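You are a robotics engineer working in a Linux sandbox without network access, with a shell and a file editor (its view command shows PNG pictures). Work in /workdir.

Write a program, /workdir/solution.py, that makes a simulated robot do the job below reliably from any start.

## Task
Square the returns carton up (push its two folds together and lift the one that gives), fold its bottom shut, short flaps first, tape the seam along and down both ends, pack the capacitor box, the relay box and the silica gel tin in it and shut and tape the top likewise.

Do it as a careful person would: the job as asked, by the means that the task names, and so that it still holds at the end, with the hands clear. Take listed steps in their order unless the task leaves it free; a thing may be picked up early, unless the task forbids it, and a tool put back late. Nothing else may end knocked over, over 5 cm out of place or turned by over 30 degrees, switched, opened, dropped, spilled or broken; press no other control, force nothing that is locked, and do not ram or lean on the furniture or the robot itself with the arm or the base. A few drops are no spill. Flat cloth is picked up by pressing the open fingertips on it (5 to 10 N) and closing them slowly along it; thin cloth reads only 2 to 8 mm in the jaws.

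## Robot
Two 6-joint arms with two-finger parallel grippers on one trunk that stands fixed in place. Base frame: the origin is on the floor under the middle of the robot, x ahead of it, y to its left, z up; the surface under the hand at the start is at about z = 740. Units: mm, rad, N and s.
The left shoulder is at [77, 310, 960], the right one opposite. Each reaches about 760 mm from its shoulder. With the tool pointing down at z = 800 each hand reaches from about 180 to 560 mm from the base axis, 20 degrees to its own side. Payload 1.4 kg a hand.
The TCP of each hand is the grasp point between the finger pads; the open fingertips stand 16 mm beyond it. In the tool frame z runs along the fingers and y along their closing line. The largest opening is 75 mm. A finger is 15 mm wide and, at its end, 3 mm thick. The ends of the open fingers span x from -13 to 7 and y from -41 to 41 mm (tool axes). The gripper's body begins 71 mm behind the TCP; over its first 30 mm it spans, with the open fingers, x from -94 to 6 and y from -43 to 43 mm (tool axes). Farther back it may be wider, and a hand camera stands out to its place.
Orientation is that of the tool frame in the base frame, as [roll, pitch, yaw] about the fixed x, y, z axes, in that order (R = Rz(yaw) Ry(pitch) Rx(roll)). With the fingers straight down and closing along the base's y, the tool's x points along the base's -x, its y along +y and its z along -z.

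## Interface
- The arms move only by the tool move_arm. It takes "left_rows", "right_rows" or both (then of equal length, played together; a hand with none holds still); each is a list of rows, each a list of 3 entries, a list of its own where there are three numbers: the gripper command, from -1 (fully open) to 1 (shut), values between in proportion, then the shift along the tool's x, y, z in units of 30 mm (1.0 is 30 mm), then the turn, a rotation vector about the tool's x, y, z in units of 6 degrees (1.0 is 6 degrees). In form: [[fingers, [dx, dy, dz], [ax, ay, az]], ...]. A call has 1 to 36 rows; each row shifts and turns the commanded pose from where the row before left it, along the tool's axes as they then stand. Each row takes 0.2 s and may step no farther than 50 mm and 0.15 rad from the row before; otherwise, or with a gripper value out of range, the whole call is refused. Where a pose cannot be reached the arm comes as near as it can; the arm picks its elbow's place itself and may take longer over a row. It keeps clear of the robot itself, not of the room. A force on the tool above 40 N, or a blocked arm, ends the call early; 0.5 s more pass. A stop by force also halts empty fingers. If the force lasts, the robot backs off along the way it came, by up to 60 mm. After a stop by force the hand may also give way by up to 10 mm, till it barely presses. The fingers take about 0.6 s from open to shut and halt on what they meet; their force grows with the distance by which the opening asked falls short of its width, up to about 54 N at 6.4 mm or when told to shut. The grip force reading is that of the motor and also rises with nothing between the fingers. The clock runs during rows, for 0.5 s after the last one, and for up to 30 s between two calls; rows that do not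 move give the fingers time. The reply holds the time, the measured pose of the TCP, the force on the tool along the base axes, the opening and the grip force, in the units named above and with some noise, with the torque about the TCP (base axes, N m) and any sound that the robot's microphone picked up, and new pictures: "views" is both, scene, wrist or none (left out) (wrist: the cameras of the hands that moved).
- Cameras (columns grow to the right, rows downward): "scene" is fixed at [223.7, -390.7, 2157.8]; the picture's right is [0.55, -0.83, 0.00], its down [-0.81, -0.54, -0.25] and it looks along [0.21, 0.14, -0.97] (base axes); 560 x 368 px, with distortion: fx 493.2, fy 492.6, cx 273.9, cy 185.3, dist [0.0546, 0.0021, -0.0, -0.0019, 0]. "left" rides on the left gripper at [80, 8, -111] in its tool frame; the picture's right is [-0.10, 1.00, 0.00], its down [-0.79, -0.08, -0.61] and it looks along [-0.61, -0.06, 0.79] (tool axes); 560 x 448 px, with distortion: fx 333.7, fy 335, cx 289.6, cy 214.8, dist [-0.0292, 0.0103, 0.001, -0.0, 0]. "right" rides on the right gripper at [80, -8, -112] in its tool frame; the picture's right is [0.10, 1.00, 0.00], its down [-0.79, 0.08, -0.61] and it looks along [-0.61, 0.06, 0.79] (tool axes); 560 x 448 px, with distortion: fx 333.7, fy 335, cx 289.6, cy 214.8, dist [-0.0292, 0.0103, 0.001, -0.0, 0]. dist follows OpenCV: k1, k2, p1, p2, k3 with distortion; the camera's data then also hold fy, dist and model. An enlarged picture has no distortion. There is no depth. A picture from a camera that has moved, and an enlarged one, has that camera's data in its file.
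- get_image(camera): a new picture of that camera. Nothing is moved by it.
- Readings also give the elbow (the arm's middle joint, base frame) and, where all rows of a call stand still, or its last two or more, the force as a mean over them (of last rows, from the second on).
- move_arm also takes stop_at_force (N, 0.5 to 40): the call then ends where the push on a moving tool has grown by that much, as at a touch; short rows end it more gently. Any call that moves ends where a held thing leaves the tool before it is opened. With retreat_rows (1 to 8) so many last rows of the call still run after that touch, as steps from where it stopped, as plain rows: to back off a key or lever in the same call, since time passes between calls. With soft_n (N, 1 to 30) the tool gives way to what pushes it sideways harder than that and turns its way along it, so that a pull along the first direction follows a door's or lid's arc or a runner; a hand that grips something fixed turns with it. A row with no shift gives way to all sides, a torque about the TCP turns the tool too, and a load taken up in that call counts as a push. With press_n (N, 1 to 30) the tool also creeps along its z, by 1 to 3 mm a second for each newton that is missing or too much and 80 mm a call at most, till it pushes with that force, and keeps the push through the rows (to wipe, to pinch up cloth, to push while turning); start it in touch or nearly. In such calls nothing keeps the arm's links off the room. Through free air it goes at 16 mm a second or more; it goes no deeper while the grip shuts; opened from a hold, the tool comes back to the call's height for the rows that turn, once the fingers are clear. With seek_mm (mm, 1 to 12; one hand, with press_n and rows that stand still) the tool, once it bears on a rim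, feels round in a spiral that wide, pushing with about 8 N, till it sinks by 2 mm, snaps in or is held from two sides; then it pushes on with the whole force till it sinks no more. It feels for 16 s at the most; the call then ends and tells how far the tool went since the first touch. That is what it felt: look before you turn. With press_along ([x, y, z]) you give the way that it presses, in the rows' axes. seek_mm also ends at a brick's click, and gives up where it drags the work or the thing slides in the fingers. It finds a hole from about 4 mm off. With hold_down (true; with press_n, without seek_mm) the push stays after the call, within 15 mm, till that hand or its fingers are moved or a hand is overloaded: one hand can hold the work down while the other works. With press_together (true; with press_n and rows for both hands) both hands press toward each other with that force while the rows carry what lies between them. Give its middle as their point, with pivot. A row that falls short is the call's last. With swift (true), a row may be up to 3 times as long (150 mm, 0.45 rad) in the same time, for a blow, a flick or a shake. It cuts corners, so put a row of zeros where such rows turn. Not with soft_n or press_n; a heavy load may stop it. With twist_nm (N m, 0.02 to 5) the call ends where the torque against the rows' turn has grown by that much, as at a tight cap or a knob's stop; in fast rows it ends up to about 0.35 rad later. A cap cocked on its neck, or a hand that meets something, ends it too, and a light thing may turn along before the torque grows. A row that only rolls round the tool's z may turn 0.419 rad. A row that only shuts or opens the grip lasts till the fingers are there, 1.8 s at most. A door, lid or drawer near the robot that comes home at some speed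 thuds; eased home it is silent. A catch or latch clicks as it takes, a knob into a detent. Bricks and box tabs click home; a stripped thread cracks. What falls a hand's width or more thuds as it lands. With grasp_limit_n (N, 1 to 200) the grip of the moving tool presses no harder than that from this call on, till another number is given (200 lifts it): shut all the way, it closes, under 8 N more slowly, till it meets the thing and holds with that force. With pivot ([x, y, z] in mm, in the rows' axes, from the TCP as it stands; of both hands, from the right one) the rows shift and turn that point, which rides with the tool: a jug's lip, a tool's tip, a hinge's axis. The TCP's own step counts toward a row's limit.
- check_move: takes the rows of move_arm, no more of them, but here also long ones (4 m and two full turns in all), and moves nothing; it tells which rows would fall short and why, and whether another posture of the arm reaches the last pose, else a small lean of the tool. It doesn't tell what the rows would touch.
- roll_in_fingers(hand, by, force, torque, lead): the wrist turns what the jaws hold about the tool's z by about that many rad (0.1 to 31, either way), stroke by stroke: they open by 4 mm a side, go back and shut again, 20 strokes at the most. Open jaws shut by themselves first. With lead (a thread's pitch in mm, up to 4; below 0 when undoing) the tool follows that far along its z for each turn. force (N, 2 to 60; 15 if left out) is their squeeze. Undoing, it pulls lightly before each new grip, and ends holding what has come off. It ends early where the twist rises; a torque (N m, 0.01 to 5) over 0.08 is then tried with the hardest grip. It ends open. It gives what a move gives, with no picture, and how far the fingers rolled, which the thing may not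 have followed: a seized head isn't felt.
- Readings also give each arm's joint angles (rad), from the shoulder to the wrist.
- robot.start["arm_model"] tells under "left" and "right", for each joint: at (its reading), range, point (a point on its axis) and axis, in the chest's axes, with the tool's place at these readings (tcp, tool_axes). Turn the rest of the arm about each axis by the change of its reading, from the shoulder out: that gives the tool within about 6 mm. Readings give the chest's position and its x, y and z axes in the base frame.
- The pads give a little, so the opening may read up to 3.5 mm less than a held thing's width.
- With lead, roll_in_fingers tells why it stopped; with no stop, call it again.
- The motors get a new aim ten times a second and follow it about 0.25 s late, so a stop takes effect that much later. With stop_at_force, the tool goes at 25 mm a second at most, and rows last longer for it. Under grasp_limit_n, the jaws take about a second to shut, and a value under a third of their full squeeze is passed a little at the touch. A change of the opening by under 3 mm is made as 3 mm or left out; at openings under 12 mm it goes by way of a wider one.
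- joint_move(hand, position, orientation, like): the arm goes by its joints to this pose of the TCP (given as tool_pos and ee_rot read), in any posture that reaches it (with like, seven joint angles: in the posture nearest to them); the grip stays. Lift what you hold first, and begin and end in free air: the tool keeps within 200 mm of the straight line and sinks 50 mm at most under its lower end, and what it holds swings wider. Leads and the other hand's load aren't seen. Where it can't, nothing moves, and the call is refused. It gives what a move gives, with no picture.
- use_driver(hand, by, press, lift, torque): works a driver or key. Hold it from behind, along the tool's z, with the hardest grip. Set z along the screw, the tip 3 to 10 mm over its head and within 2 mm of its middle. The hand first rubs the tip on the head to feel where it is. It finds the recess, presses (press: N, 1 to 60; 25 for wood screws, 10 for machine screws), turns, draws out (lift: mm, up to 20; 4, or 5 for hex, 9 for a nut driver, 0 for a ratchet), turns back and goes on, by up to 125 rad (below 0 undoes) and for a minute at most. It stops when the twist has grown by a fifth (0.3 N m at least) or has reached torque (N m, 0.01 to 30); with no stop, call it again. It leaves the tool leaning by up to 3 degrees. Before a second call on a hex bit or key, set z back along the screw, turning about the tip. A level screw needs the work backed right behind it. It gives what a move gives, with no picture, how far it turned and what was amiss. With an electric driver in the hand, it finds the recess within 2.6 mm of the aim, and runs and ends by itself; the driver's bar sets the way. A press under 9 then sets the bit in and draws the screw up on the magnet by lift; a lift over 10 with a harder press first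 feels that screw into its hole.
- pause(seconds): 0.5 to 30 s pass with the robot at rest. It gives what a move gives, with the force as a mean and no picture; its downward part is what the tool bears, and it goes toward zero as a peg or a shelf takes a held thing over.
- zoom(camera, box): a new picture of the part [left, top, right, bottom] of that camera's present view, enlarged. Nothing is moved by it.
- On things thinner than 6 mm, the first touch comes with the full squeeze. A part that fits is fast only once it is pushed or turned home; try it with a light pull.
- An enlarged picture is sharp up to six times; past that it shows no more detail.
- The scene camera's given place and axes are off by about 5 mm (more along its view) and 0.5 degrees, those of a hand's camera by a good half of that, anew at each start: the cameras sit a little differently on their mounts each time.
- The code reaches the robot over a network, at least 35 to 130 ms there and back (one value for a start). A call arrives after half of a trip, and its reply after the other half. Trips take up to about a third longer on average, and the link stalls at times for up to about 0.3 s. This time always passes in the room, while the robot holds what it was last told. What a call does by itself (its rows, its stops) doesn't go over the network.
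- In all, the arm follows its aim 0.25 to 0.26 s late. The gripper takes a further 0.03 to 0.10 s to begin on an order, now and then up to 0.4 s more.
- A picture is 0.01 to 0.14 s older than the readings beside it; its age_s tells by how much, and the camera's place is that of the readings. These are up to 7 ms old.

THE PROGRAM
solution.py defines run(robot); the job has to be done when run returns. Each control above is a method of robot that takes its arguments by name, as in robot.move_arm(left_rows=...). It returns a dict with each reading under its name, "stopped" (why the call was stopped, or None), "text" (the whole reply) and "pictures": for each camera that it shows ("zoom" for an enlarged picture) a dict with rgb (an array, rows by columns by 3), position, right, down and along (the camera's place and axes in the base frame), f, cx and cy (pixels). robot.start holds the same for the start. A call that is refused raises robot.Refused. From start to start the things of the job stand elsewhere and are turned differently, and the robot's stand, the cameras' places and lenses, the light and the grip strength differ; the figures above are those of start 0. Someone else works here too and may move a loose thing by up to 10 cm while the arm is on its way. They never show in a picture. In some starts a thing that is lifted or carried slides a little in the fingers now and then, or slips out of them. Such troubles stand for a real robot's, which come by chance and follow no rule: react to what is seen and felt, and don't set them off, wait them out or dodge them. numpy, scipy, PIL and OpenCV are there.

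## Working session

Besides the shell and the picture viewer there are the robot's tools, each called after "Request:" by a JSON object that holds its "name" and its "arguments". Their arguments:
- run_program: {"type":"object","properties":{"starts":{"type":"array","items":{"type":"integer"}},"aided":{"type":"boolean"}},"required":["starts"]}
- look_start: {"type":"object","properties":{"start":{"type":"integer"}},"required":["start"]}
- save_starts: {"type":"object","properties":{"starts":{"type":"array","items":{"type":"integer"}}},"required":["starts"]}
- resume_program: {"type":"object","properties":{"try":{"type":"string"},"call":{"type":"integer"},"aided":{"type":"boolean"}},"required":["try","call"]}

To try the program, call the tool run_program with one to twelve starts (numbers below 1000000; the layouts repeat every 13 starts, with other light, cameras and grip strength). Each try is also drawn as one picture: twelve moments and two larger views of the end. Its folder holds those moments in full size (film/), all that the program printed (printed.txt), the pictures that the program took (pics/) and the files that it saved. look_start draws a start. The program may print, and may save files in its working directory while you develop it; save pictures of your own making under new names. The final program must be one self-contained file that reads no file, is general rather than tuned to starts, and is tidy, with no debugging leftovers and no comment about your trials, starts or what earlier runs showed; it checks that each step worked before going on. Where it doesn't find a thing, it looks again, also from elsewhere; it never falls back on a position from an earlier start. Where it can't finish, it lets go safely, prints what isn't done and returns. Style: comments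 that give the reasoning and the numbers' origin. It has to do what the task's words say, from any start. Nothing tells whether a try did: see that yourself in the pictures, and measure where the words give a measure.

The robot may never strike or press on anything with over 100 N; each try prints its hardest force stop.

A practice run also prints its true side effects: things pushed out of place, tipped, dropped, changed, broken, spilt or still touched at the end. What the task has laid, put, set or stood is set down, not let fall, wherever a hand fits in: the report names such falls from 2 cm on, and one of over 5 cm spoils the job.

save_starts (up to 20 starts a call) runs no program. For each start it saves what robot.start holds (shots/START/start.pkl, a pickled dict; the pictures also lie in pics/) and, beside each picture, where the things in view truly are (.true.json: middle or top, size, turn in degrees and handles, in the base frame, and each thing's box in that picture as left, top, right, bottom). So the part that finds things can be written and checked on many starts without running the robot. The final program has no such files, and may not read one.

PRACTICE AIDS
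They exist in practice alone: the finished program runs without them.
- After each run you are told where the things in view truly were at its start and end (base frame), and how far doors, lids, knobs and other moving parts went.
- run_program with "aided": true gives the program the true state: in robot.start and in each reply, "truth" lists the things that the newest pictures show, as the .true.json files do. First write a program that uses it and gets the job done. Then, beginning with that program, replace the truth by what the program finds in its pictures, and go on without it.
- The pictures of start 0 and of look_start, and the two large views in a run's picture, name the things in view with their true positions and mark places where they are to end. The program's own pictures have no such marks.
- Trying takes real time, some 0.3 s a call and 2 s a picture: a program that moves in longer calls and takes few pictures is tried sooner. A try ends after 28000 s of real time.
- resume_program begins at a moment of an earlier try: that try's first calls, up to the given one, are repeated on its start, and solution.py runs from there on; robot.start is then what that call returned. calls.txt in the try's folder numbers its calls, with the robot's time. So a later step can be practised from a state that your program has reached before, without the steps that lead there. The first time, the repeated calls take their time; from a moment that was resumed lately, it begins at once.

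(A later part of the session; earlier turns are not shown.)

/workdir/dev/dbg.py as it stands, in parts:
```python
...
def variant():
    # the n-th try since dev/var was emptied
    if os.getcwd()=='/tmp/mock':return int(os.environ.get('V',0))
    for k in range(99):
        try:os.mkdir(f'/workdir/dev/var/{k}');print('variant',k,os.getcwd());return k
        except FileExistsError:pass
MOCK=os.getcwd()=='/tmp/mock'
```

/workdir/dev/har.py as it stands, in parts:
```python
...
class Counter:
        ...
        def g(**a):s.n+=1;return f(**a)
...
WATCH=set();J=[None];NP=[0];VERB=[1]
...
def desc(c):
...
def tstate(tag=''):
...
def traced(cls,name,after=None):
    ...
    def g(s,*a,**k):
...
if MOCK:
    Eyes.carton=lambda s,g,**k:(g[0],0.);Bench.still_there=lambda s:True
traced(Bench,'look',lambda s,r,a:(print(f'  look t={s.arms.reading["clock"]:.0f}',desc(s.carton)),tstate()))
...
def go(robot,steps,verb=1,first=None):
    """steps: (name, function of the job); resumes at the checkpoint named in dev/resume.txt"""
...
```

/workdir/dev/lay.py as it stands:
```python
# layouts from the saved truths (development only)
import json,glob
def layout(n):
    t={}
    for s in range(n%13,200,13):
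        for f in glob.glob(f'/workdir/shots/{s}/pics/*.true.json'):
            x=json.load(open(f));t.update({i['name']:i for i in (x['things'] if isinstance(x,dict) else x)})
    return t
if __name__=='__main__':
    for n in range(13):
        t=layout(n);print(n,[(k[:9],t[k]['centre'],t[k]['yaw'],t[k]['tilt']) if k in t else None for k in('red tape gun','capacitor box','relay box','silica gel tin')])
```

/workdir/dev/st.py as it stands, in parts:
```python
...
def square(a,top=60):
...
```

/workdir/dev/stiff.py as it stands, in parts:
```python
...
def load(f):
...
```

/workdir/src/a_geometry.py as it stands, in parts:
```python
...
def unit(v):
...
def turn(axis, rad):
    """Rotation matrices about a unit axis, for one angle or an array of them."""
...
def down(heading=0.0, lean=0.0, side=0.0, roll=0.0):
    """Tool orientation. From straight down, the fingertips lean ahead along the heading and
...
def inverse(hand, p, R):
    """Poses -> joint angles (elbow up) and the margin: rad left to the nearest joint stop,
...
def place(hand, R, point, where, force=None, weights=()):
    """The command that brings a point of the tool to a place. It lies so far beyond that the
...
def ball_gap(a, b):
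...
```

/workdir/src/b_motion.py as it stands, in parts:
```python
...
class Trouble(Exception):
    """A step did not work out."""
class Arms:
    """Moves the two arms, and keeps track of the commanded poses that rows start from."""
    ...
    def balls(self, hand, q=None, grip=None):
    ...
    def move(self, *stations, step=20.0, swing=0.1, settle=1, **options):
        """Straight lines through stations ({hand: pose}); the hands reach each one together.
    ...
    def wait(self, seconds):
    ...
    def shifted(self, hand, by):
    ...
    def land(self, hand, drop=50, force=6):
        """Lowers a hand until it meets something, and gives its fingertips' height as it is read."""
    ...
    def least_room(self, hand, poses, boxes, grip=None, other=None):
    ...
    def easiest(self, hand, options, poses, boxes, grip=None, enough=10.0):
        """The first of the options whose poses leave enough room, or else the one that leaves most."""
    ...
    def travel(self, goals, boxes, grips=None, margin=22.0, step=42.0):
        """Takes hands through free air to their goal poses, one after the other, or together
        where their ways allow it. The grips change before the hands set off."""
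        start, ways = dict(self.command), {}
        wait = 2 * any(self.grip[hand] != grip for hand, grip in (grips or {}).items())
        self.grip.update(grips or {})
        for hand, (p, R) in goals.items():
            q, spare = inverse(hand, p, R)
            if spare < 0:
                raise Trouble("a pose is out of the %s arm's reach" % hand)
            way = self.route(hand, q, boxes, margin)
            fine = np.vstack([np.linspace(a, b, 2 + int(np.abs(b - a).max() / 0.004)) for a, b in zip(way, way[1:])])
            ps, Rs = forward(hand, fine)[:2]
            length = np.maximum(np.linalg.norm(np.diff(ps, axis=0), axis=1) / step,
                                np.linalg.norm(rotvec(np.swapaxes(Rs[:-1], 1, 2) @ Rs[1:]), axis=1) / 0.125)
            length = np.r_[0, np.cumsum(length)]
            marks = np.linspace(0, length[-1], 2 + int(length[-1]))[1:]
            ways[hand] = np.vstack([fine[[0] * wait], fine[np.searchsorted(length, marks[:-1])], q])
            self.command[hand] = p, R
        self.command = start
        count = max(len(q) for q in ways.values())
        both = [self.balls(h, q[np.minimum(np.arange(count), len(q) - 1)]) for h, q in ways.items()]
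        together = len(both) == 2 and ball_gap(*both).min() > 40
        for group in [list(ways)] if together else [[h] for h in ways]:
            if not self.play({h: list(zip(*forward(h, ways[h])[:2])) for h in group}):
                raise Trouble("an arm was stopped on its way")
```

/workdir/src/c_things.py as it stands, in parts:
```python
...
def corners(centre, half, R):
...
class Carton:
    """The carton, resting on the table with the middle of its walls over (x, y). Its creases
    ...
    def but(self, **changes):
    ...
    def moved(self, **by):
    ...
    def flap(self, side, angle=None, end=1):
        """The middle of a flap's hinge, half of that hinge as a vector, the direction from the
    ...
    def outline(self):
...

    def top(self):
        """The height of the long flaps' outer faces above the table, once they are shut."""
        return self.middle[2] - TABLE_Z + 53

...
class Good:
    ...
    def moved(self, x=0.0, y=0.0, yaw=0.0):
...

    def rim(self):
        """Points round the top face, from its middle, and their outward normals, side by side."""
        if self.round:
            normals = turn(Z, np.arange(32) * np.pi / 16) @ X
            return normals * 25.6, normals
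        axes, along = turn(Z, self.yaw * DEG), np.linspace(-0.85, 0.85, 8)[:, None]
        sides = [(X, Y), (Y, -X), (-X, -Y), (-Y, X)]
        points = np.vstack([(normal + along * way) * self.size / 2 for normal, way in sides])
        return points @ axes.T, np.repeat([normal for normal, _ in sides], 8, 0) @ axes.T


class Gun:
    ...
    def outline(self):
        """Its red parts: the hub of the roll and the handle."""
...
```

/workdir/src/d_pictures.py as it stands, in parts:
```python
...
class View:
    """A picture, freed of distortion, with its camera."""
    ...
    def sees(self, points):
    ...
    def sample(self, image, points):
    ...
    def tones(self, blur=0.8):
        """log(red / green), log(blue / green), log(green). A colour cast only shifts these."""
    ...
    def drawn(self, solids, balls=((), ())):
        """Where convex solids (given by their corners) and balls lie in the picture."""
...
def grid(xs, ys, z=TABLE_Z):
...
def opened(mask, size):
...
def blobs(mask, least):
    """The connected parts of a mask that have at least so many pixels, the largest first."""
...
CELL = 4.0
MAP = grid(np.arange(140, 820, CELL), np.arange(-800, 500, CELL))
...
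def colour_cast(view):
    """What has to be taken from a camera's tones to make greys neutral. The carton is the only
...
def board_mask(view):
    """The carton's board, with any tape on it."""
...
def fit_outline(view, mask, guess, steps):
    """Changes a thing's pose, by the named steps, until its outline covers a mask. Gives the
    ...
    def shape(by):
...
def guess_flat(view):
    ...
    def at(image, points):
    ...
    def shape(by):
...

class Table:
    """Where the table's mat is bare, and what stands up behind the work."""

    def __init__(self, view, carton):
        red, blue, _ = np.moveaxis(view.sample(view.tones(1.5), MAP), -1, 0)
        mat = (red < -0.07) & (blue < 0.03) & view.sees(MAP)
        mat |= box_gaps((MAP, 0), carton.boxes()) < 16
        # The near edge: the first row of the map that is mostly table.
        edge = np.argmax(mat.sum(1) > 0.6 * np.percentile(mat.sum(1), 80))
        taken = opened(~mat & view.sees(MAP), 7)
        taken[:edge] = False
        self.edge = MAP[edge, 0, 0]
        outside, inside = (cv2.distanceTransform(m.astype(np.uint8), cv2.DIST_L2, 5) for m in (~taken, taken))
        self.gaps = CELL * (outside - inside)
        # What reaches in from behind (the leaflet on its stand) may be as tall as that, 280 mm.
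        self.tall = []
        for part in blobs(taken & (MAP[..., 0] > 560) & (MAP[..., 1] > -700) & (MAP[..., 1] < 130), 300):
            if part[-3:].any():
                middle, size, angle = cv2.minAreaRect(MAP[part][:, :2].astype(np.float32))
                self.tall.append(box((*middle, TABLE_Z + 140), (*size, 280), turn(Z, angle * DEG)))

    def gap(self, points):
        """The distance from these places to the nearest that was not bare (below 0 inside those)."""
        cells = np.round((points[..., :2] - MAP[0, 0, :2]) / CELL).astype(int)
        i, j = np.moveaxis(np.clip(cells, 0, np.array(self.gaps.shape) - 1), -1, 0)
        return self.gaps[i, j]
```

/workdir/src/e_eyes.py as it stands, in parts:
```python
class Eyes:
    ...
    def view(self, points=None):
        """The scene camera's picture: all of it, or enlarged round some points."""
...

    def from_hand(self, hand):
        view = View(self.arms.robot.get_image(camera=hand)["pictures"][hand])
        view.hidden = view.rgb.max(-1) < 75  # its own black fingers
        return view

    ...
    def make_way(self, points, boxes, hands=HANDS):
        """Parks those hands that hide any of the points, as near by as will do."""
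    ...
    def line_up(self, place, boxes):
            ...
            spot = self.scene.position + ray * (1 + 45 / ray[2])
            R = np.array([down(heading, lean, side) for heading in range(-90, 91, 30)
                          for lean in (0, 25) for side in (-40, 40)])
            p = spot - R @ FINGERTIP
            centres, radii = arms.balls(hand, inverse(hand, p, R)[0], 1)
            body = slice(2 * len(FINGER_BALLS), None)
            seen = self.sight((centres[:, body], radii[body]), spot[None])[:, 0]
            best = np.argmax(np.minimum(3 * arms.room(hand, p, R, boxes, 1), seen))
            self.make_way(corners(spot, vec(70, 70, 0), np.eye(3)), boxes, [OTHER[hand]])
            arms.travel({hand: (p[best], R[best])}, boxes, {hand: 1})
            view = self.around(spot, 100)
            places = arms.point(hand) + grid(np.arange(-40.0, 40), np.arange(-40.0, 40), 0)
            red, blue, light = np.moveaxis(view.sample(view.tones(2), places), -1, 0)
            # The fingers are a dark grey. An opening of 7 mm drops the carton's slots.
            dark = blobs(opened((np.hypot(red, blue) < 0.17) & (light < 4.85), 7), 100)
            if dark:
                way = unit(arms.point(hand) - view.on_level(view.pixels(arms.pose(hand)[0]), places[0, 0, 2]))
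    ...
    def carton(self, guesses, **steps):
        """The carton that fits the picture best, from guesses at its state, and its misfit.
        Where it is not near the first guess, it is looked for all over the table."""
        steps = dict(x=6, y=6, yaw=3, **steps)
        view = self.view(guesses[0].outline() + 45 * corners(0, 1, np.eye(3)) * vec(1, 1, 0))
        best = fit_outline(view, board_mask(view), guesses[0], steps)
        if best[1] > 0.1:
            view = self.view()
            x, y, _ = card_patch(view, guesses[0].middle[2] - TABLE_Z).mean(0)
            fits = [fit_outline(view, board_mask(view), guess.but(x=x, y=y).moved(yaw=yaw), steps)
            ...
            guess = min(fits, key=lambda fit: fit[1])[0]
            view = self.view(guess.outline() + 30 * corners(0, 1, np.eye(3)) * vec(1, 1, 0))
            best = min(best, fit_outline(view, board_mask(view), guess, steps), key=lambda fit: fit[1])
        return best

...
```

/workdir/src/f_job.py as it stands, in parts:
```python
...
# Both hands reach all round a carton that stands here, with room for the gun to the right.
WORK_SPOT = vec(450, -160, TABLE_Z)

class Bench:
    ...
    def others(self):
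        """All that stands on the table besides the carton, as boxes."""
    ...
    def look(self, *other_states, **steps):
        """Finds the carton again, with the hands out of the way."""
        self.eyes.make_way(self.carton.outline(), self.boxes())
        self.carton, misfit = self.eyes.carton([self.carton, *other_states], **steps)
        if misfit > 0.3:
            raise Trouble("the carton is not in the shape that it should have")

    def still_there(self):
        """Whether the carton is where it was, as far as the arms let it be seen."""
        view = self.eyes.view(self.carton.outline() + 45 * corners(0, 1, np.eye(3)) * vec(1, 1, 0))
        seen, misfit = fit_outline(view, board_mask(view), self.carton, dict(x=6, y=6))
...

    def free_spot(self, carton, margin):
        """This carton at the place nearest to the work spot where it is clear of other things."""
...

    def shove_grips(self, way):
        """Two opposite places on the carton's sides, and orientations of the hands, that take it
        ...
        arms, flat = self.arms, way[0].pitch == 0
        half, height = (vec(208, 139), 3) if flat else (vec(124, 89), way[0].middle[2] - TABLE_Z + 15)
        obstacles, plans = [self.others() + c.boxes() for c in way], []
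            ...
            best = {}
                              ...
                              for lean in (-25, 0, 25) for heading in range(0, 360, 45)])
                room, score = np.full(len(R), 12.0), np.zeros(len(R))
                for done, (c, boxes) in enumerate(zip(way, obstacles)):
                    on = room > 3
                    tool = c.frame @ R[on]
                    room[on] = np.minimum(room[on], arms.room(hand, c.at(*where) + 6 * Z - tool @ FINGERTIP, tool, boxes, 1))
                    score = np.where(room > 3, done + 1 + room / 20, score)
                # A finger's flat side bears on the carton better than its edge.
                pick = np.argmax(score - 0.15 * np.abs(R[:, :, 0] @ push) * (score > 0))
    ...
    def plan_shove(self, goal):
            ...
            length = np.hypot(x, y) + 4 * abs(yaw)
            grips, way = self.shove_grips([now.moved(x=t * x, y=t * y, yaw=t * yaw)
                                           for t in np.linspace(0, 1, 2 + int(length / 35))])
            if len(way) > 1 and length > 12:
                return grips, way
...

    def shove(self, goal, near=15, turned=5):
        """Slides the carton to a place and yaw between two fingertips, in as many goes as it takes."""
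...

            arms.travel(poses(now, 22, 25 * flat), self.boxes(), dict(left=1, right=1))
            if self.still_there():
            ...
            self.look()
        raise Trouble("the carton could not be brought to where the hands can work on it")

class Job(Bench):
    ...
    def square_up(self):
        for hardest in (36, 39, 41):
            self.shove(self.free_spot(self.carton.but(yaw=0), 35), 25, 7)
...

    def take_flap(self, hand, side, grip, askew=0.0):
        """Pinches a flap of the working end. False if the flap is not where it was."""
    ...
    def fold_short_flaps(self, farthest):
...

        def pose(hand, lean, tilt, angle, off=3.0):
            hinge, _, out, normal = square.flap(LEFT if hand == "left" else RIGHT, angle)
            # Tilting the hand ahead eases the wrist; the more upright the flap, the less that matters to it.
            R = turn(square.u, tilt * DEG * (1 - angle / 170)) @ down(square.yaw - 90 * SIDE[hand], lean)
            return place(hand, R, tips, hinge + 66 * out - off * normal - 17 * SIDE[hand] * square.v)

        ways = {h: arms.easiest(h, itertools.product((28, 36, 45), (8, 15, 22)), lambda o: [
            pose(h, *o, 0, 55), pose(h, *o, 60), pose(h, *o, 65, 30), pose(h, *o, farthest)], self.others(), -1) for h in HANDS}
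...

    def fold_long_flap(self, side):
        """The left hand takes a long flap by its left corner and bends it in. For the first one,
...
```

```bash
cd /workdir; python3 - <<'E'
p='src/d_pictures.py';s=open(p).read()
a=s.index('class Table:');b=s.index('    def gap(self, points)')
s=s[:a]+'''class Table:
    """Where the table's mat is bare, and what stands up behind the work."""

    def __init__(self, view, carton):
        self.bare = np.ones(MAP.shape[:2], bool)  # until it is seen not to be
        self.edge = 0
        self.update(view, carton)
        # The near edge: the first row of the map that is mostly mat.
        counts = (self.bare & view.sees(MAP)).sum(1)
        self.edge = np.argmax(counts > 0.6 * np.percentile(counts, 80))
        # What reaches in from behind (the leaflet on its stand) may be as tall as that, 280 mm.
        self.tall = []
        for part in blobs(self.update(view, carton) & (MAP[..., 0] > 560) & (np.abs(MAP[..., 1] + 285) < 415), 300):
            if part[-3:].any():
                middle, size, angle = cv2.minAreaRect(MAP[part][:, :2].astype(np.float32))
                self.tall.append(box((*middle, TABLE_Z + 140), (*size, 280), turn(Z, angle * DEG)))

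    def update(self, view, carton):
        """Takes in what a picture shows beside the carton. Gives the places that are taken."""
        red, blue, _ = np.moveaxis(view.sample(view.tones(1.5), MAP), -1, 0)
        behind = view.sample(view.drawn(carton.outline()), MAP) > 0
        seen = view.sees(MAP) & ~(cv2.dilate(behind.astype(np.uint8), np.ones((5, 5))) > 0)
        self.bare[seen] = ((red < -0.07) & (blue < 0.03))[seen]
        taken = ~self.bare
        taken[:self.edge] = False
        taken = opened(taken, 6)
        outside, inside = (cv2.distanceTransform(m.astype(np.uint8), cv2.DIST_L2, 5) for m in (~taken, taken))
        self.gaps = CELL * (outside - inside)
        return taken

'''+s[b:]
open(p,'w').write(s)

p='src/e_eyes.py';s=open(p).read()
s=s.replace("self.make_way(corners(spot, vec(70, 70, 0), np.eye(3)), boxes, [OTHER[hand]])","self.make_way(place + grid(np.arange(-120, 121, 40), np.arange(-160, 161, 40), 0), boxes, [OTHER[hand]])")
s=s.replace('''"""The carton that fits the picture best, from guesses at its state, and its misfit.
        Where''','''"""The carton that fits best, from guesses at its state, with its misfit and the picture.
        Where''')
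s=s.replace('''view = self.view(guesses[0].outline() + 45 * corners(0, 1, np.eye(3)) * vec(1, 1, 0))
        best = fit_outline(view, board_mask(view), guesses[0], steps)''','''view = self.about(guesses[0], 70)
        best = *fit_outline(view, board_mask(view), guesses[0], steps), view''')
s=s.replace('''view = self.view(guess.outline() + 30 * corners(0, 1, np.eye(3)) * vec(1, 1, 0))
            best = min(best, fit_outline(view, board_mask(view), guess, steps), key=lambda fit: fit[1])''','''view = self.about(guess, 50)
            best = min(best, (*fit_outline(view, board_mask(view), guess, steps), view), key=lambda fit: fit[1])''')
s=s.replace("view = self.view(guess.outline() + 30 * corners(0, 1, np.eye(3)) * vec(1, 1, 0))","view = self.about(guess, 30)")
s=s.replace('''    def from_hand(''','''    def about(self, carton, margin):
        return self.view(carton.outline() + corners(0, vec(margin, margin, 0), np.eye(3))[:, None, None])

    def from_hand(''')
open(p,'w').write(s)

p='src/b_motion.py';s=open(p).read()
s=s.replace('''        for hand, (p, R) in goals.items():
            q, spare''','''        # A hand whose goal is still taken up by the other arm goes second.
        for hand in sorted(goals, key=lambda h: -ball_gap(self.balls(h, inverse(h, *goals[h])[0]), self.balls(OTHER[h]))):
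            p, R = goals[hand]
            q, spare''')
open(p,'w').write(s)

p='src/f_job.py';s=open(p).read()
s=s.replace('''        self.carton, misfit = self.eyes.carton([self.carton, *other_states], **steps)
        if misfit > 0.3:
            raise Trouble("the carton is not in the shape that it should have")
''','''        self.carton, misfit, view = self.eyes.carton([self.carton, *other_states], **steps)
        if misfit > 0.3:
            raise Trouble("the carton is not in the shape that it should have")
        self.table.update(view, self.carton)
''')
s=s.replace("view = self.eyes.view(self.carton.outline() + 45 * corners(0, 1, np.eye(3)) * vec(1, 1, 0))","view = self.eyes.about(self.carton, 45)")
a=s.index('    def free_spot(');b=s.index('    def shove_grips')
s=s[:a]+'''    def free_spot(self, carton, margin, spot=WORK_SPOT):
        """This carton at the place nearest to a spot where it is clear of other things."""
        places = spot + grid(np.arange(-30, 41, 5), np.arange(-220, 91, 5), 0).reshape(-1, 3)
        gaps = np.minimum(self.table.gap(places[:, None] + carton.rim() - carton.at(0, 0, 0)).min(-1), margin)
        x, y, _ = places[np.argmax(gaps - 0.15 * np.linalg.norm((places - spot) * vec(2, 1, 0), axis=-1))]
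        return carton.but(x=x, y=y)

'''+s[b:]
s=s.replace('''                room, score = np.full(len(R), 12.0), np.zeros(len(R))
                for done, (c, boxes) in enumerate(zip(way, obstacles)):
                    on = room > 3
''','''                room, score = np.full(len(R), 12.0), np.zeros(len(R))
                for done, (c, boxes) in enumerate(zip(way, obstacles)):
                    # Beside the flat carton the fingertip comes down on the table, which has to be bare there.
                    if flat and self.table.gap(c.at(*(where - (8 if done else 18) * push))) < 12:
                        break
                    on = room > 3
''')
s=s.replace('''            grips, way = self.shove_grips([now.moved(x=t * x, y=t * y, yaw=t * yaw)
                                           for t in np.linspace(0, 1, 2 + int(length / 35))])
''','''            way = [now.moved(x=t * x, y=t * y, yaw=t * yaw) for t in np.linspace(0, 1, 2 + int(length / 35))]
            tightest = min(self.table.gap(now.rim()).min(), 0) - 8
            grips, way = self.shove_grips(list(itertools.takewhile(lambda c: self.table.gap(c.rim()).min() > tightest, way)))
''')
old=s[s.index("            arms.travel(poses(now, 22, 25 * flat)"):s.index('        raise Trouble("the carton could not be brought')]
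new='''            arms.travel(poses(now, 20, 22 * flat), self.boxes(), dict(left=1, right=1))
            if self.still_there():
                for hand in HANDS if flat else ():
                    extra[hand] = (arms.land(hand) - TABLE_Z) * Z
                arms.move(poses(now, 18), poses(now, 4), poses(now, force=7.5), step=6, settle=3)
                if all(arms.force(h) @ now.frame @ push < -3 for h, (_, push, _) in grips.items()) or MOCK:
                    ends = {h: arms.point(h) + way[-1].at(*where) - now.at(*where) for h, (where, _, _) in grips.items()}
                    arms.move(*[poses(c, force=7.5) for c in way[1:]], step=10, swing=0.05, settle=2)
                    self.carton = way[-1]
                    # The soft arms trail by a centimetre or two under the carton's drag; that is made up for.
                    short = {h: np.clip(ends[h] - arms.point(h), -25, 25) * vec(1, 1, 0) for h in HANDS}
                    across = self.carton.frame @ grips["left"][1]
                    for hand in HANDS:
                        extra[hand] = extra[hand] + short[hand] + across * (across @ (short[OTHER[hand]] - short[hand])) / 2
                    arms.move(poses(self.carton, force=7.5), step=5, settle=2)
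                arms.move(poses(self.carton, 10), poses(self.carton, 24, 30 * flat), step=8)
            self.look()
'''
s=s.replace(old,new).replace("half, height = (vec(208, 139), 3)","half, height = (vec(208, 139), 1.5)")
a=s.index("        for hardest in (36");b=s.index("    def take_flap")
s=s[:a]+'''        for hardest in (27, 30, 30, 31):
            self.shove(self.free_spot(self.carton.but(yaw=0), 55), 20, 7)
            flat = self.carton
            self.lift_fold(hardest)
            self.look(flat, skew=8)
            if self.carton.skew > 35:
                return
            self.carton = self.eyes.flat()[0]
        raise Trouble("the carton's fold did not give")

    def lift_fold(self, hardest):
        """The left fingertip stands against the left fold. The right one pushes the other fold toward
        it and lifts. The walls buckle under some 20 N, and that fold swings up on its 170 mm wall."""
        arms, flat, u = self.arms, self.carton, self.carton.u
        pad = vec(-3, 5, 6)
        folds = {"left": flat.at(-208, 0, 1), "right": flat.at(205, 0, 0)}
        lean, side = arms.easiest("left", itertools.product((5, 15, 25), (-33, -42, -50)), lambda o: [
            tip("left", down(flat.yaw, *o), folds["left"] + 10 * Z, force * u) for force in (0, 28)], self.others(), 1, 8)

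        def poses(force, inward=0.0, up=10.0, angle=0.0, hold=1):
            # The right finger overhangs a little: it then bears on the upper wall, which buckles soonest.
            R = down(flat.yaw, np.interp(angle, (10, 90), (10, 32)), np.interp(angle, (10, 60), (-10, -15)))
            held = down(flat.yaw, lean, np.interp(angle, (60, 105), (side, -48)))
            push = unit((inward - 410) * u - up * Z)
            return {"left": tip("left", held, folds["left"], 0.85 * force * u - hold * max(3.5, 0.3 * force) * Z),
                    "right": place("right", R, pad, folds["right"] - inward * u + up * Z, force * push)}

        def arc(angle):
            # The toggle's push falls off quickly as the wall rises.
            force = np.interp(angle, (8, 12, 20, 30, 45, 75), (hardest, 15, 9, 7, 5, 3))
            return poses(force, 170 - 167 * np.cos(angle * DEG), 3 + 169 * np.sin(angle * DEG), angle)

        def apart(out, up):
            return {h: (p - out * SIDE[h] * u + up * Z, R) for h, (p, R) in poses(0, hold=0).items()}

        def span():
            return np.linalg.norm(arms.point("right", pad) - arms.point("left"))

        arms.travel(apart(20, 22), self.boxes(), dict(left=1, right=1))
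        if not self.still_there():
            return
        for hand in HANDS:
            folds[hand] = folds[hand] + (arms.land(hand) - TABLE_Z) * Z
        arms.move(apart(18, 0), apart(0, 0), poses(7), poses(11), step=5, settle=3)
        gave, before = min(arms.force(h) @ u * -SIDE[h] for h in HANDS) > 4.5, span()
        for hand, point in (("left", FINGERTIP), ("right", pad)):
            folds[hand] = folds[hand] + u * ((arms.point(hand, point) - folds[hand]) @ u)
        # The folds of a carton that has not opened stay as far apart; at 40 degrees they are 23 mm closer.
        gave = (gave and arms.move(poses(13, 0, 22), poses(16, 0, 30), poses(hardest, 0, 32), step=3, settle=2)
                and arms.move(*[arc(angle) for angle in (*np.arange(10.5, 21, 1.5), *range(22, 41, 3))], step=12)
                and 11 < before - span() < 45)
        if gave or MOCK:
            # A crease keeps some 60 % of a bend that is held, so the walls are taken beyond square.
            arms.move(*[arc(angle) for angle in range(43, 119, 3)], step=12)
            arms.wait(10)
            arms.move(*[arc(angle) for angle in range(113, 69, -4)], step=10)
            arms.move({"left": arms.shifted("left", -20 * u + 25 * Z), "right": arms.shifted("right", 70 * u + 10 * Z)}, step=10)
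            self.carton = flat.moved(x=-43 * u[0], y=-43 * u[1]).but(skew=70)
        else:
            arms.move(poses(0, 0, 20, hold=0), apart(22, 40), step=10)

'''+s[b:]
open(p,'w').write(s)

p='src/c_things.py';s=open(p).read()
s=s.replace('''    def top(self):''','''    def rim(self):
        """Points all along the outer edges of its flaps, some 30 mm apart."""
        flaps = [self.flap(side, end=end) for side in range(4) for end in (1, -1)]
        along = np.linspace(-1, 1, 8)[:, None]
        return np.vstack([hinge + along * half + reach * out for hinge, half, out, _ in flaps for reach in (-25, 0, 30, 60, 85)])

    def top(self):''').replace('"""Points all along the outer edges of its flaps, some 30 mm apart."""','"""Points all over its walls and flaps, some 30 mm apart."""')
open(p,'w').write(s)
p='dev/har.py';s=open(p).read()
s=s.replace("Eyes.carton=lambda s,g,**k:(g[0],0.);","Eyes.carton=lambda s,g,**k:(g[0],0.,None);traced(Bench,'survey',lambda s,r,a:setattr(Table,'update',lambda *a:None));")
open(p,'w').write(s)
E
grep -n "self.edge\|table.edge" src/*.py | head; sed -n '/def fold_short_flaps/,/def fold_long/p' src/f_job.py | head -5
```

```text
src/d_pictures.py:248:        self.edge = 0
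src/d_pictures.py:252:        self.edge = np.argmax(counts > 0.6 * np.percentile(counts, 80))
src/d_pictures.py:267:        taken[:self.edge] = False
    def fold_short_flaps(self, farthest):
        """Open jaws push both short flaps in together, which also squares the carton. They are
        held beyond square, so that they stay nearly shut."""
        arms = self.arms
        self.shove(self.free_spot(self.carton.but(yaw=0), 25), 45, 14)
```

```bash
cd /workdir; python3 - <<'E'
p='src/f_job.py';s=open(p).read()
s=s.replace("def pose(hand, lean, tilt, angle, off=3.0):","def pose(hand, heading, lean, tilt, angle, off=3.0):")
s=s.replace("@ down(square.yaw - 90 * SIDE[hand], lean)","@ down(square.yaw - heading * SIDE[hand], lean)")
s=s.replace("itertools.product((28, 36, 45), (8, 15, 22))","itertools.product((90, 80, 70, 60), (28, 36, 45), (8, 15, 22))")
s=s.replace('''    def fold_short_flaps''','''    def fold_short_flaps''')
open(p,'w').write(s)
E
cat > /tmp/t.py <<'E'
import sys;sys.path.insert(0,'/workdir/dev')
from dbg import *
class Rb:start=pickle.load(open('/workdir/shots/6/start.pkl','rb'))
arms=Arms(Rb)
tips=vec(-10,0,14)
for x in(420,450,480):
  for y in(-140,-200,-260,-300):
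    o=f'{x},{y}:'
    for yaw in(-10,0,10):
        square=Carton(x,y,yaw)
        def pose(hand, heading, lean, tilt, angle, off=3.0):
            hinge, _, out, normal = square.flap(LEFT if hand == "left" else RIGHT, angle)
            R = turn(square.u, tilt * DEG * (1 - angle / 170)) @ down(square.yaw - heading * SIDE[hand], lean)
            return place(hand, R, tips, hinge + 66 * out - off * normal - 17 * SIDE[hand] * square.v)
        for h in HANDS:
            P=lambda o:[pose(h, *o, 0, 55), pose(h, *o, 60), pose(h, *o, 65, 30), pose(h, *o, 125)]
            w=arms.easiest(h, itertools.product((90,80,70,60),(28, 36, 45), (8, 15, 22)),P,[],-1)
            o+=f' {h[0]}{w}{arms.least_room(h,P(w),[],-1):.0f}'.replace(', ',',')
        o+=' |'
    print(o)
E
python3 /tmp/t.py
```

```text
420,-140: l(90,28,15)13 r(90,28,8)27 | l(90,28,8)14 r(90,28,8)13 | l(90,28,8)21 r(80,28,15)26 |
420,-200: l(90,36,22)14 r(90,28,8)15 | l(90,36,8)10 r(80,28,8)12 | l(90,28,22)11 r(70,28,15)25 |
420,-260: l(80,45,15)12 r(80,28,8)13 | l(90,45,15)13 r(70,28,8)10 | l(90,45,8)16 r(60,28,15)22 |
420,-300: l(70,45,22)12 r(80,28,15)13 | l(80,45,22)11 r(70,28,15)15 | l(80,45,22)13 r(60,28,22)18 |
450,-140: l(90,28,22)11 r(90,28,8)25 | l(90,28,15)11 r(90,28,15)27 | l(90,28,8)11 r(80,28,15)22 |
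450,-200: l(90,45,22)15 r(90,28,8)13 | l(90,36,22)13 r(80,28,15)27 | l(90,36,15)13 r(70,28,15)22 |
450,-260: l(70,45,15)11 r(80,28,8)12 | l(80,45,15)12 r(80,28,15)11 | l(90,45,15)11 r(70,28,22)13 |
450,-300: l(60,45,22)9 r(80,28,15)19 | l(60,45,22)12 r(70,28,15)13 | l(60,45,22)9 r(60,28,22)20 |
480,-140: l(90,45,22)17 r(90,28,8)22 | l(90,36,15)12 r(90,28,15)23 | l(90,28,22)13 r(80,28,15)14 |
480,-200: l(80,45,22)16 r(90,28,15)29 | l(90,45,15)11 r(90,28,22)11 | l(90,45,8)16 r(80,28,22)12 |
480,-260: l(60,45,22)14 r(90,28,15)14 | l(70,45,22)14 r(80,28,22)14 | l(80,45,22)12 r(70,28,22)13 |
480,-300: l(60,45,22)1 r(80,28,15)17 | l(60,45,22)4 r(70,28,22)22 | l(60,45,22)2 r(60,28,22)10 |
```

```bash
cd /workdir; cat > solution.py <<'E'
import sys; sys.path.insert(0,'/workdir/dev')
from har import *
def rep(j):print('  found',desc(j.carton),desc(j.gun),*[desc(g) for g in j.goods.values()]);tstate()
def run(robot):
    WATCH.update(['lift_fold','bend','fold_short_flaps','fold_long_flap'])
    go(robot,[('survey',Job.survey),('rep',rep),('square',Job.square_up),('stand',Job.stand_up),('fold',Job.fold_flaps),('tape',rep)])
E
export OMP_NUM_THREADS=1 OPENBLAS_NUM_THREADS=1; ls shots | tr '\n' ' '; for s in 6 3 12 4; do python3 dev/mock.py $s | tail -8; grep -a FAILED /tmp/mock/out.txt; done
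```

```text
0 1 10 11 12 13 14 15 16 17 18 19 2 20 21 22 23 24 25 26 27 28 29 3 30 31 32 4 5 6 7 8 9 WARN hits left -7 ball 15 row 0 of 21   after    rim v009_rim sil(
mock end   found C(475,-160,y0,p90,s90)
mock end     raise Trouble("there is no
FAILED survey Trouble('there is no flat carton in sight')
mock end     raise Trouble("there is no
FAILED survey Trouble('there is no flat carton in sight')
WARN reach left -0.07 [-36.5  73.2  13.8  28.8 -50.6  20.4]   after   look t=116 C(445,-
WARN reach left -0.07 [-36.5  73.2  13.8  28.8 -50.6  20.4]   after   take_flap:220 t=12
WARN reach left -0.02 [-37.1  67.2  26.2  21.4 -49.   23.4]   after   fold_long_flap:313
mock end   found C(445,-300,y0,p90,s90)
```

```bash
cd /workdir; cat > /tmp/t.py <<'E'
import sys,json;sys.path.insert(0,'/workdir/dev')
from dbg import *
for L in range(13):
    T={};E=[]
    for s in (L,L+13,L+26):
        if not os.path.exists(f'/workdir/shots/{s}'):continue
        for f in glob.glob(f'/workdir/shots/{s}/pics/*.true.json'):
            t=json.load(open(f));t=t['things'] if isinstance(t,dict) else t
            for x in t:T[x['name']]=x
        v=View(pickle.load(open(f'/workdir/shots/{s}/start.pkl','rb'))['pictures']['scene'])
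        try:
            v.cast=colour_cast(v).astype(np.float32);E.append(int(MAP[Table(v,guess_flat(v)).edge,0,0]))
        except Exception as e:pass
    b=T.get('returns board');c=T.get('returns carton inside')
    C=corners(vec(*b['centre']),vec(*b['size'])/2,turn(Z,b['yaw']*DEG))[::2,:2] if b else None
    print(L,'edge',E,'board',b and b['size'],b and C[np.argsort(C[:,1])[:2]].astype(int).tolist(),'gun',T.get('red tape gun',{}).get('centre'),'flat',[ (T[n]['centre'][:2]) for n in T if n=='returns carton left wall'])
E
python3 /tmp/t.py
```

```text
0 edge [268, 296, 276] board [160.0, 260.0, 8.0] [[379, 50], [623, 139]] gun None flat [[535.0, -116.0]]
1 edge [180, 176, 200] board [160.0, 260.0, 8.0] [[456, 83], [203, 142]] gun None flat [[429.0, -95.0]]
2 edge [332, 324, 336] board [160.0, 260.0, 8.0] [[456, 45], [697, 142]] gun None flat [[494.0, -111.0]]
3 edge [272, 288, 268] board [160.0, 260.0, 8.0] [[396, -8], [648, 54]] gun None flat [[456.0, -126.0]]
4 edge [220, 232, 228] board [160.0, 260.0, 8.0] [[540, -54], [296, 34]] gun None flat [[434.0, -239.0]]
5 edge [332, 340, 316] board [160.0, 260.0, 8.0] [[663, 62], [403, 71]] gun None flat [[466.0, -95.0]]
6 edge [280, 280, 280] board [160.0, 260.0, 8.0] [[379, 159], [634, 209]] gun None flat [[488.0, 28.0]]
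7 edge [176, 172] board [160.0, 260.0, 8.0] [[269, 41], [525, 82]] gun None flat [[317.0, -74.0]]
8 edge [288, 292] board [160.0, 260.0, 8.0] [[576, -11], [329, 69]] gun None flat [[436.0, -189.0]]
9 edge [284, 272] board [160.0, 260.0, 8.0] [[586, -17], [327, 5]] gun [504.0, -667.0, 769.0] flat [[418.0, -287.0]]
10 edge [396, 260] board [160.0, 260.0, 8.0] [[573, 115], [313, 124]] gun None flat [[412.0, -63.0]]
11 edge [332, 380] board [160.0, 260.0, 8.0] [[400, 59], [660, 60]] gun None flat [[520.0, -105.0]]
12 edge [328, 332] board None None gun None flat [[480.0, -107.0]]
```

```bash
cd /workdir; sed -i 's/self.shove(self.free_spot(self.carton.but(yaw=0), 25), 45, 14)/self.shove(self.free_spot(self.carton.but(yaw=0), 25), 30, 10)/; s/^WORK_SPOT = vec(450, -160, TABLE_Z)/WORK_SPOT = vec(440, -160, TABLE_Z)/' src/f_job.py; grep -n "WORK_SPOT =" src/f_job.py
```

```text
5:WORK_SPOT = vec(440, -160, TABLE_Z)
```

Request:
{"name": "run_program", "arguments": {"starts": [6,16,25,17], "aided": true}}

```text
start 6: the program ran to its end; ended at 233 s after 71 calls; force stops 2, the hardest at 49 N; side effects: none; picture: runs/056_start6/film.png
truly, at the start (base frame, mm): returns carton middle [491.0, -7.0, 742.0], turned -85.0 degrees; capacitor box middle [599.0, 328.0, 769.0], turned -21.0 degrees; returns carton inside top [446.0, -11.0, 828.0], turned -85.0 degrees; relay box middle [494.0, 263.0, 766.0], turned -79.0 degrees; silica gel tin middle [611.0, 190.0, 769.0], turned -178.0 degrees; returns carton front bottom flap middle [397.0, -15.0, 742.0], turned to 0.0 degrees (shut 90.0, open 0.0); returns carton left bottom flap middle [398.0, 21.0, 749.0], turned to 0.0 degrees (shut 90.0, open 0.0); returns carton back bottom flap middle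 [412.0, -184.0, 752.0], turned to 0.0 degrees (shut 90.0, open 0.0); returns carton left wall middle [488.0, 28.0, 749.0], turned to 2.0 degrees (shut 90.0, open 0.0); returns carton back wall middle [505.0, -176.0, 752.0], turned to 178.0 degrees (shut 90.0, open 0.0); returns carton left top flap middle [578.0, 36.0, 749.0], turned to 0.0 degrees (shut 90.0, open 0.0); returns carton front top flap middle [584.0, 1.0, 742.0], turned to 0.0 degrees (shut 90.0, open 0.0); returns board middle [492.0, 263.0, 744.0], turned -79.0 degrees; returns carton back top flap middle [599.0, -168.0, 752.0], turned to 0.0 degrees (shut 90.0, open 0.0)
truly, at the end (base frame, mm): returns carton middle [448.0, 33.0, 876.0], turned -88.0 degrees; capacitor box middle [599.0, 328.0, 769.0], turned -21.0 degrees; returns carton inside top [534.0, 35.0, 921.0], turned -88.0 degrees; relay box middle [494.0, 263.0, 766.0], turned -79.0 degrees; silica gel tin middle [611.0, 190.0, 769.0], turned -178.0 degrees; returns carton left bottom flap middle [532.0, 152.0, 966.0], turned to -1.1 degrees (shut 90.0, open 0.0); returns carton front bottom flap middle [447.0, 33.0, 970.0], turned to -0.9 degrees (shut 90.0, open 0.0); returns carton left wall middle [532.0, 151.0, 876.0], turned to 86.0 degrees (shut 90.0, open 0.0); returns board middle [492.0, 263.0, 744.0], turned -79.0 degrees; returns carton left top flap middle [532.0, 150.0, 787.0], turned to 1.2 degrees (shut 90.0, open 0.0); red tape gun middle [496.0, -468.0, 769.0], turned -12.0 degrees; returns carton front top flap middle [448.0, 33.0, 783.0], turned to 0.2 degrees (shut 90.0, open 0.0); returns carton back bottom flap middle [622.0, 26.0, 970.0], turned to -1.3 degrees (shut 90.0, open 0.0); returns carton right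 bottom flap middle [538.0, -87.0, 966.0], turned to 6.8 degrees (shut 90.0, open 0.0); returns carton right wall middle [538.0, -92.0, 876.0], turned to 86.0 degrees (shut 90.0, open 0.0); returns carton back wall middle [621.0, 26.0, 876.0], turned to 94.0 degrees (shut 90.0, open 0.0)
truly, parts that move: returns carton front bottom flap turns from 90 (shut) to 0 (open) degrees: 0 at the start, -10 to 0.2 on the way, -0.9 at the end; returns carton left bottom flap turns from 90 (shut) to 0 (open) degrees: 0 at the start, -1.1 to 1 on the way, -1.1 at the end; returns carton back bottom flap turns from 90 (shut) to 0 (open) degrees: 0 at the start, -10.4 to 11.2 on the way, -1.3 at the end; returns carton left wall turns from 90 (shut) to 0 (open) degrees: 2 at the start, 2 to 133.8 on the way, 86 at the end; returns carton back wall turns from 90 (shut) to 0 (open) degrees: 178 at the start, 46.2 to 178 on the way, 94 at the end; returns carton left top flap turns from 90 (shut) to 0 (open) degrees: 0 at the start, -2.4 to 1.2 on the way, 1.2 at the end; returns carton front top flap turns from 90 (shut) to 0 (open) degrees: 0 at the start, -1.3 to 5.4 on the way, 0.2 at the end; returns carton back top flap turns from 90 (shut) to 0 (open) degrees: 0 at the start, 0 to 5.9 on the way, 5.9 at the end

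start 16: the program ran to its end; ended at 219 s after 83 calls; force stops 0; side effects: none; picture: runs/056_start16/film.png
truly, at the start (base frame, mm): returns carton middle [476.0, -154.0, 742.0], turned -54.0 degrees; capacitor box middle [585.0, 170.0, 769.0], turned 16.0 degrees; returns carton inside top [440.0, -180.0, 828.0], turned -54.0 degrees; relay box middle [505.0, 101.0, 766.0], turned -76.0 degrees; silica gel tin middle [374.0, 95.0, 771.0], turned 38.0 degrees; returns carton left bottom flap middle [383.0, -178.0, 749.0], turned to 0.0 degrees (shut 90.0, open 0.0); returns carton front bottom flap middle [400.0, -209.0, 742.0], turned to 0.0 degrees (shut 90.0, open 0.0); returns carton left wall middle [456.0, -126.0, 749.0], turned to 2.0 degrees (shut 90.0, open 0.0); returns carton back bottom flap middle [500.0, -347.0, 752.0], turned to 0.0 degrees (shut 90.0, open 0.0); returns carton left top flap middle [529.0, -73.0, 749.0], turned to 0.0 degrees (shut 90.0, open 0.0); returns carton front top flap middle [552.0, -99.0, 742.0], turned to 0.0 degrees (shut 90.0, open 0.0); returns carton back wall middle [576.0, -292.0, 752.0], turned to 178.0 degrees (shut 90.0, open 0.0)
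truly, at the end (base frame, mm): returns carton middle [398.0, -125.0, 742.0], turned -88.0 degrees; capacitor box middle [585.0, 171.0, 769.0], turned 15.0 degrees; returns carton inside top [353.0, -127.0, 828.0], turned -88.0 degrees; relay box middle [504.0, 103.0, 766.0], turned -77.0 degrees; silica gel tin middle [373.0, 98.0, 771.0], turned 38.0 degrees; returns board middle [502.0, 103.0, 744.0], turned -77.0 degrees; returns carton back bottom flap middle [311.0, -299.0, 752.0], turned to 0.0 degrees (shut 90.0, open 0.0)
truly, parts that move: returns carton left bottom flap turns from 90 (shut) to 0 (open) degrees: 0 at the start, 0 to 0 on the way, 0 at the end; returns carton front bottom flap turns from 90 (shut) to 0 (open) degrees: 0 at the start, 0 to 0.1 on the way, 0.1 at the end; returns carton left wall turns from 90 (shut) to 0 (open) degrees: 2 at the start, 2 to 2 on the way, 2 at the end; returns carton back bottom flap turns from 90 (shut) to 0 (open) degrees: 0 at the start, 0 to 0 on the way, 0 at the end; returns carton left top flap turns from 90 (shut) to 0 (open) degrees: 0 at the start, 0 to 0 on the way, 0 at the end; returns carton front top flap turns from 90 (shut) to 0 (open) degrees: 0 at the start, 0 to 0 on the way, 0 at the end; returns carton back wall turns from 90 (shut) to 0 (open) degrees: 178 at the start, 178 to 178 on the way, 178 at the end; returns carton back top flap turns from 90 (shut) to 0 (open) degrees: 0 at the start, 0 to 0.4 on the way, 0.4 at the end

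start 25: the program ran to its end; ended at 250 s after 95 calls; force stops 0; side effects: none; picture: runs/056_start25/film.png
truly, at the start (base frame, mm): capacitor box middle [714.0, 235.0, 765.0], turned -141.0 degrees; returns carton inside top [435.0, -142.0, 828.0], turned -91.0 degrees; relay box middle [562.0, 145.0, 766.0], turned -66.0 degrees; silica gel tin middle [528.0, 26.0, 768.0], turned 131.0 degrees; returns carton front bottom flap middle [386.0, -141.0, 742.0], turned to 0.0 degrees (shut 90.0, open 0.0); returns carton left bottom flap middle [390.0, -106.0, 749.0], turned to 0.0 degrees (shut 90.0, open 0.0); returns carton back bottom flap middle [384.0, -311.0, 752.0], turned to 0.0 degrees (shut 90.0, open 0.0); returns carton left wall middle [480.0, -107.0, 749.0], turned to 2.0 degrees (shut 90.0, open 0.0); returns carton back wall middle [478.0, -312.0, 752.0], turned to 178.0 degrees (shut 90.0, open 0.0); returns carton left top flap middle [570.0, -108.0, 749.0], turned to 0.0 degrees (shut 90.0, open 0.0); returns carton front top flap middle [573.0, -143.0, 742.0], turned to 0.0 degrees (shut 90.0, open 0.0); returns carton back top flap middle [571.0, -313.0, 752.0], turned to 0.0 degrees (shut 90.0, open 0.0)
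truly, at the end (base frame, mm): returns carton middle [361.0, -235.0, 876.0], turned -18.0 degrees; capacitor box middle [715.0, 235.0, 765.0], turned -141.0 degrees; returns carton inside top [388.0, -152.0, 921.0], turned -18.0 degrees; relay box middle [562.0, 145.0, 766.0], turned -66.0 degrees; silica gel tin middle [536.0, 17.0, 767.0], turned 135.0 degrees; returns carton left wall middle [314.0, -144.0, 876.0], turned to 54.9 degrees (shut 90.0, open 0.0); returns carton right wall middle [545.0, -220.0, 876.0], turned to 54.9 degrees (shut 90.0, open 0.0); returns carton left bottom flap middle [314.0, -144.0, 966.0], turned to -0.0 degrees (shut 90.0, open 0.0); returns carton right bottom flap middle [545.0, -221.0, 966.0], turned to -1.2 degrees (shut 90.0, open 0.0); returns carton left top flap middle [313.0, -143.0, 787.0], turned to -1.3 degrees (shut 90.0, open 0.0); returns carton right top flap middle [545.0, -220.0, 787.0], turned to -0.0 degrees (shut 90.0, open 0.0); returns carton back wall middle [498.0, -129.0, 876.0], turned to 125.1 degrees (shut 90.0, open 0.0); returns carton front bottom flap middle [361.0, -235.0, 970.0], turned to 0.5 degrees (shut 90.0, open 0.0); returns carton back bottom flap middle [497.0, -130.0, 970.0], turned to 1.2 degrees (shut 90.0, open 0.0); returns carton front top flap middle [361.0, -234.0, 783.0], turned to 1.0 degrees (shut 90.0, open 0.0); returns carton back top flap middle [498.0, -130.0, 783.0], turned to 1.0 degrees (shut 90.0, open 0.0)
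truly, parts that move: returns carton front bottom flap turns from 90 (shut) to 0 (open) degrees: 0 at the start, 0 to 0.5 on the way, 0.5 at the end; returns carton left bottom flap turns from 90 (shut) to 0 (open) degrees: 0 at the start, 0 to 0 on the way, -0 at the end; returns carton back bottom flap turns from 90 (shut) to 0 (open) degrees: 0 at the start, -11 to 10.9 on the way, 1.2 at the end; returns carton left wall turns from 90 (shut) to 0 (open) degrees: 2 at the start, 2 to 118.9 on the way, 54.9 at the end; returns carton back wall turns from 90 (shut) to 0 (open) degrees: 178 at the start, 61.1 to 178 on the way, 125.1 at the end; returns carton left top flap turns from 90 (shut) to 0 (open) degrees: 0 at the start, -2.9 to 1.4 on the way, -1.3 at the end; returns carton front top flap turns from 90 (shut) to 0 (open) degrees: 0 at the start, 0 to 11.5 on the way, 1 at the end; returns carton back top flap turns from 90 (shut) to 0 (open) degrees: 0 at the start, 0 to 1.5 on the way, 1 at the end

start 17: the program ran to its end; ended at 334 s after 152 calls; force stops 0; side effects: none; picture: runs/056_start17/film.png
truly, at the start (base frame, mm): returns carton middle [429.0, -274.0, 742.0], turned -98.0 degrees; capacitor box middle [499.0, -38.0, 769.0], turned -115.0 degrees; returns carton inside top [385.0, -268.0, 828.0], turned -98.0 degrees; relay box middle [448.0, 64.0, 766.0], turned -110.0 degrees; silica gel tin middle [293.0, 137.0, 763.0], turned 147.0 degrees; returns carton left bottom flap middle [345.0, -227.0, 749.0], turned to 0.0 degrees (shut 90.0, open 0.0); returns carton front bottom flap middle [336.0, -261.0, 742.0], turned to 0.0 degrees (shut 90.0, open 0.0); returns carton left wall middle [434.0,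 -239.0, 749.0], turned to 2.0 degrees (shut 90.0, open 0.0); returns carton back bottom flap middle [312.0, -429.0, 752.0], turned to 0.0 degrees (shut 90.0, open 0.0); returns carton back wall middle [405.0, -442.0, 752.0], turned to 178.0 degrees (shut 90.0, open 0.0); returns carton left top flap middle [523.0, -252.0, 749.0], turned to 0.0 degrees (shut 90.0, open 0.0); returns carton front top flap middle [522.0, -288.0, 742.0], turned to 0.0 degrees (shut 90.0, open 0.0); returns carton back top flap middle [498.0, -456.0, 752.0], turned to 0.0 degrees (shut 90.0, open 0.0); returns board middle [446.0, 65.0, 744.0], turned -110.0 degrees
truly, at the end (base frame, mm): returns carton middle [455.0, -229.0, 742.0], turned -90.0 degrees; capacitor box middle [509.0, -21.0, 769.0], turned -117.0 degrees; returns carton inside top [411.0, -229.0, 829.0], turned -90.0 degrees; relay box middle [448.0, 64.0, 766.0], turned -109.0 degrees; silica gel tin middle [293.0, 137.0, 763.0], turned 147.0 degrees; returns carton right wall middle [457.0, -434.0, 745.0], turned to 2.0 degrees (shut 90.0, open 0.0); returns carton right bottom flap middle [367.0, -434.0, 745.0], turned to -0.1 degrees (shut 90.0, open 0.0); red tape gun middle [442.0, -699.0, 769.0], turned 9.0 degrees; returns carton back wall middle [457.0, -399.0, 752.0], turned to 178.0 degrees (shut 90.0, open 0.0); returns carton back bottom flap middle [363.0, -399.0, 751.0], turned to 0.4 degrees (shut 90.0, open 0.0); returns carton back top flap middle [550.0, -398.0, 752.0], turned to 0.0 degrees (shut 90.0, open 0.0); returns carton front bottom flap middle [362.0, -229.0, 742.0], turned to -0.0 degrees (shut 90.0, open 0.0); returns carton front top flap middle [549.0, -228.0, 742.0], turned to 0.1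 degrees (shut 90.0, open 0.0); returns board middle [446.0, 65.0, 744.0], turned -109.0 degrees; returns carton left wall middle [455.0, -194.0, 749.0], turned to 2.0 degrees (shut 90.0, open 0.0); returns carton left bottom flap middle [365.0, -194.0, 748.0], turned to 0.3 degrees (shut 90.0, open 0.0)
truly, parts that move: returns carton left bottom flap turns from 90 (shut) to 0 (open) degrees: 0 at the start, 0 to 0.3 on the way, 0.3 at the end; returns carton front bottom flap turns from 90 (shut) to 0 (open) degrees: 0 at the start, 0 to 0 on the way, -0 at the end; returns carton left wall turns from 90 (shut) to 0 (open) degrees: 2 at the start, 2 to 2 on the way, 2 at the end; returns carton back bottom flap turns from 90 (shut) to 0 (open) degrees: 0 at the start, 0 to 0.4 on the way, 0.4 at the end; returns carton back wall turns from 90 (shut) to 0 (open) degrees: 178 at the start, 178 to 178 on the way, 178 at the end; returns carton left top flap turns from 90 (shut) to 0 (open) degrees: 0 at the start, 0 to 0 on the way, 0 at the end; returns carton front top flap turns from 90 (shut) to 0 (open) degrees: 0 at the start, 0 to 0.1 on the way, 0.1 at the end; returns carton back top flap turns from 90 (shut) to 0 (open) degrees: 0 at the start, 0 to 0 on the way, 0 at the end
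```

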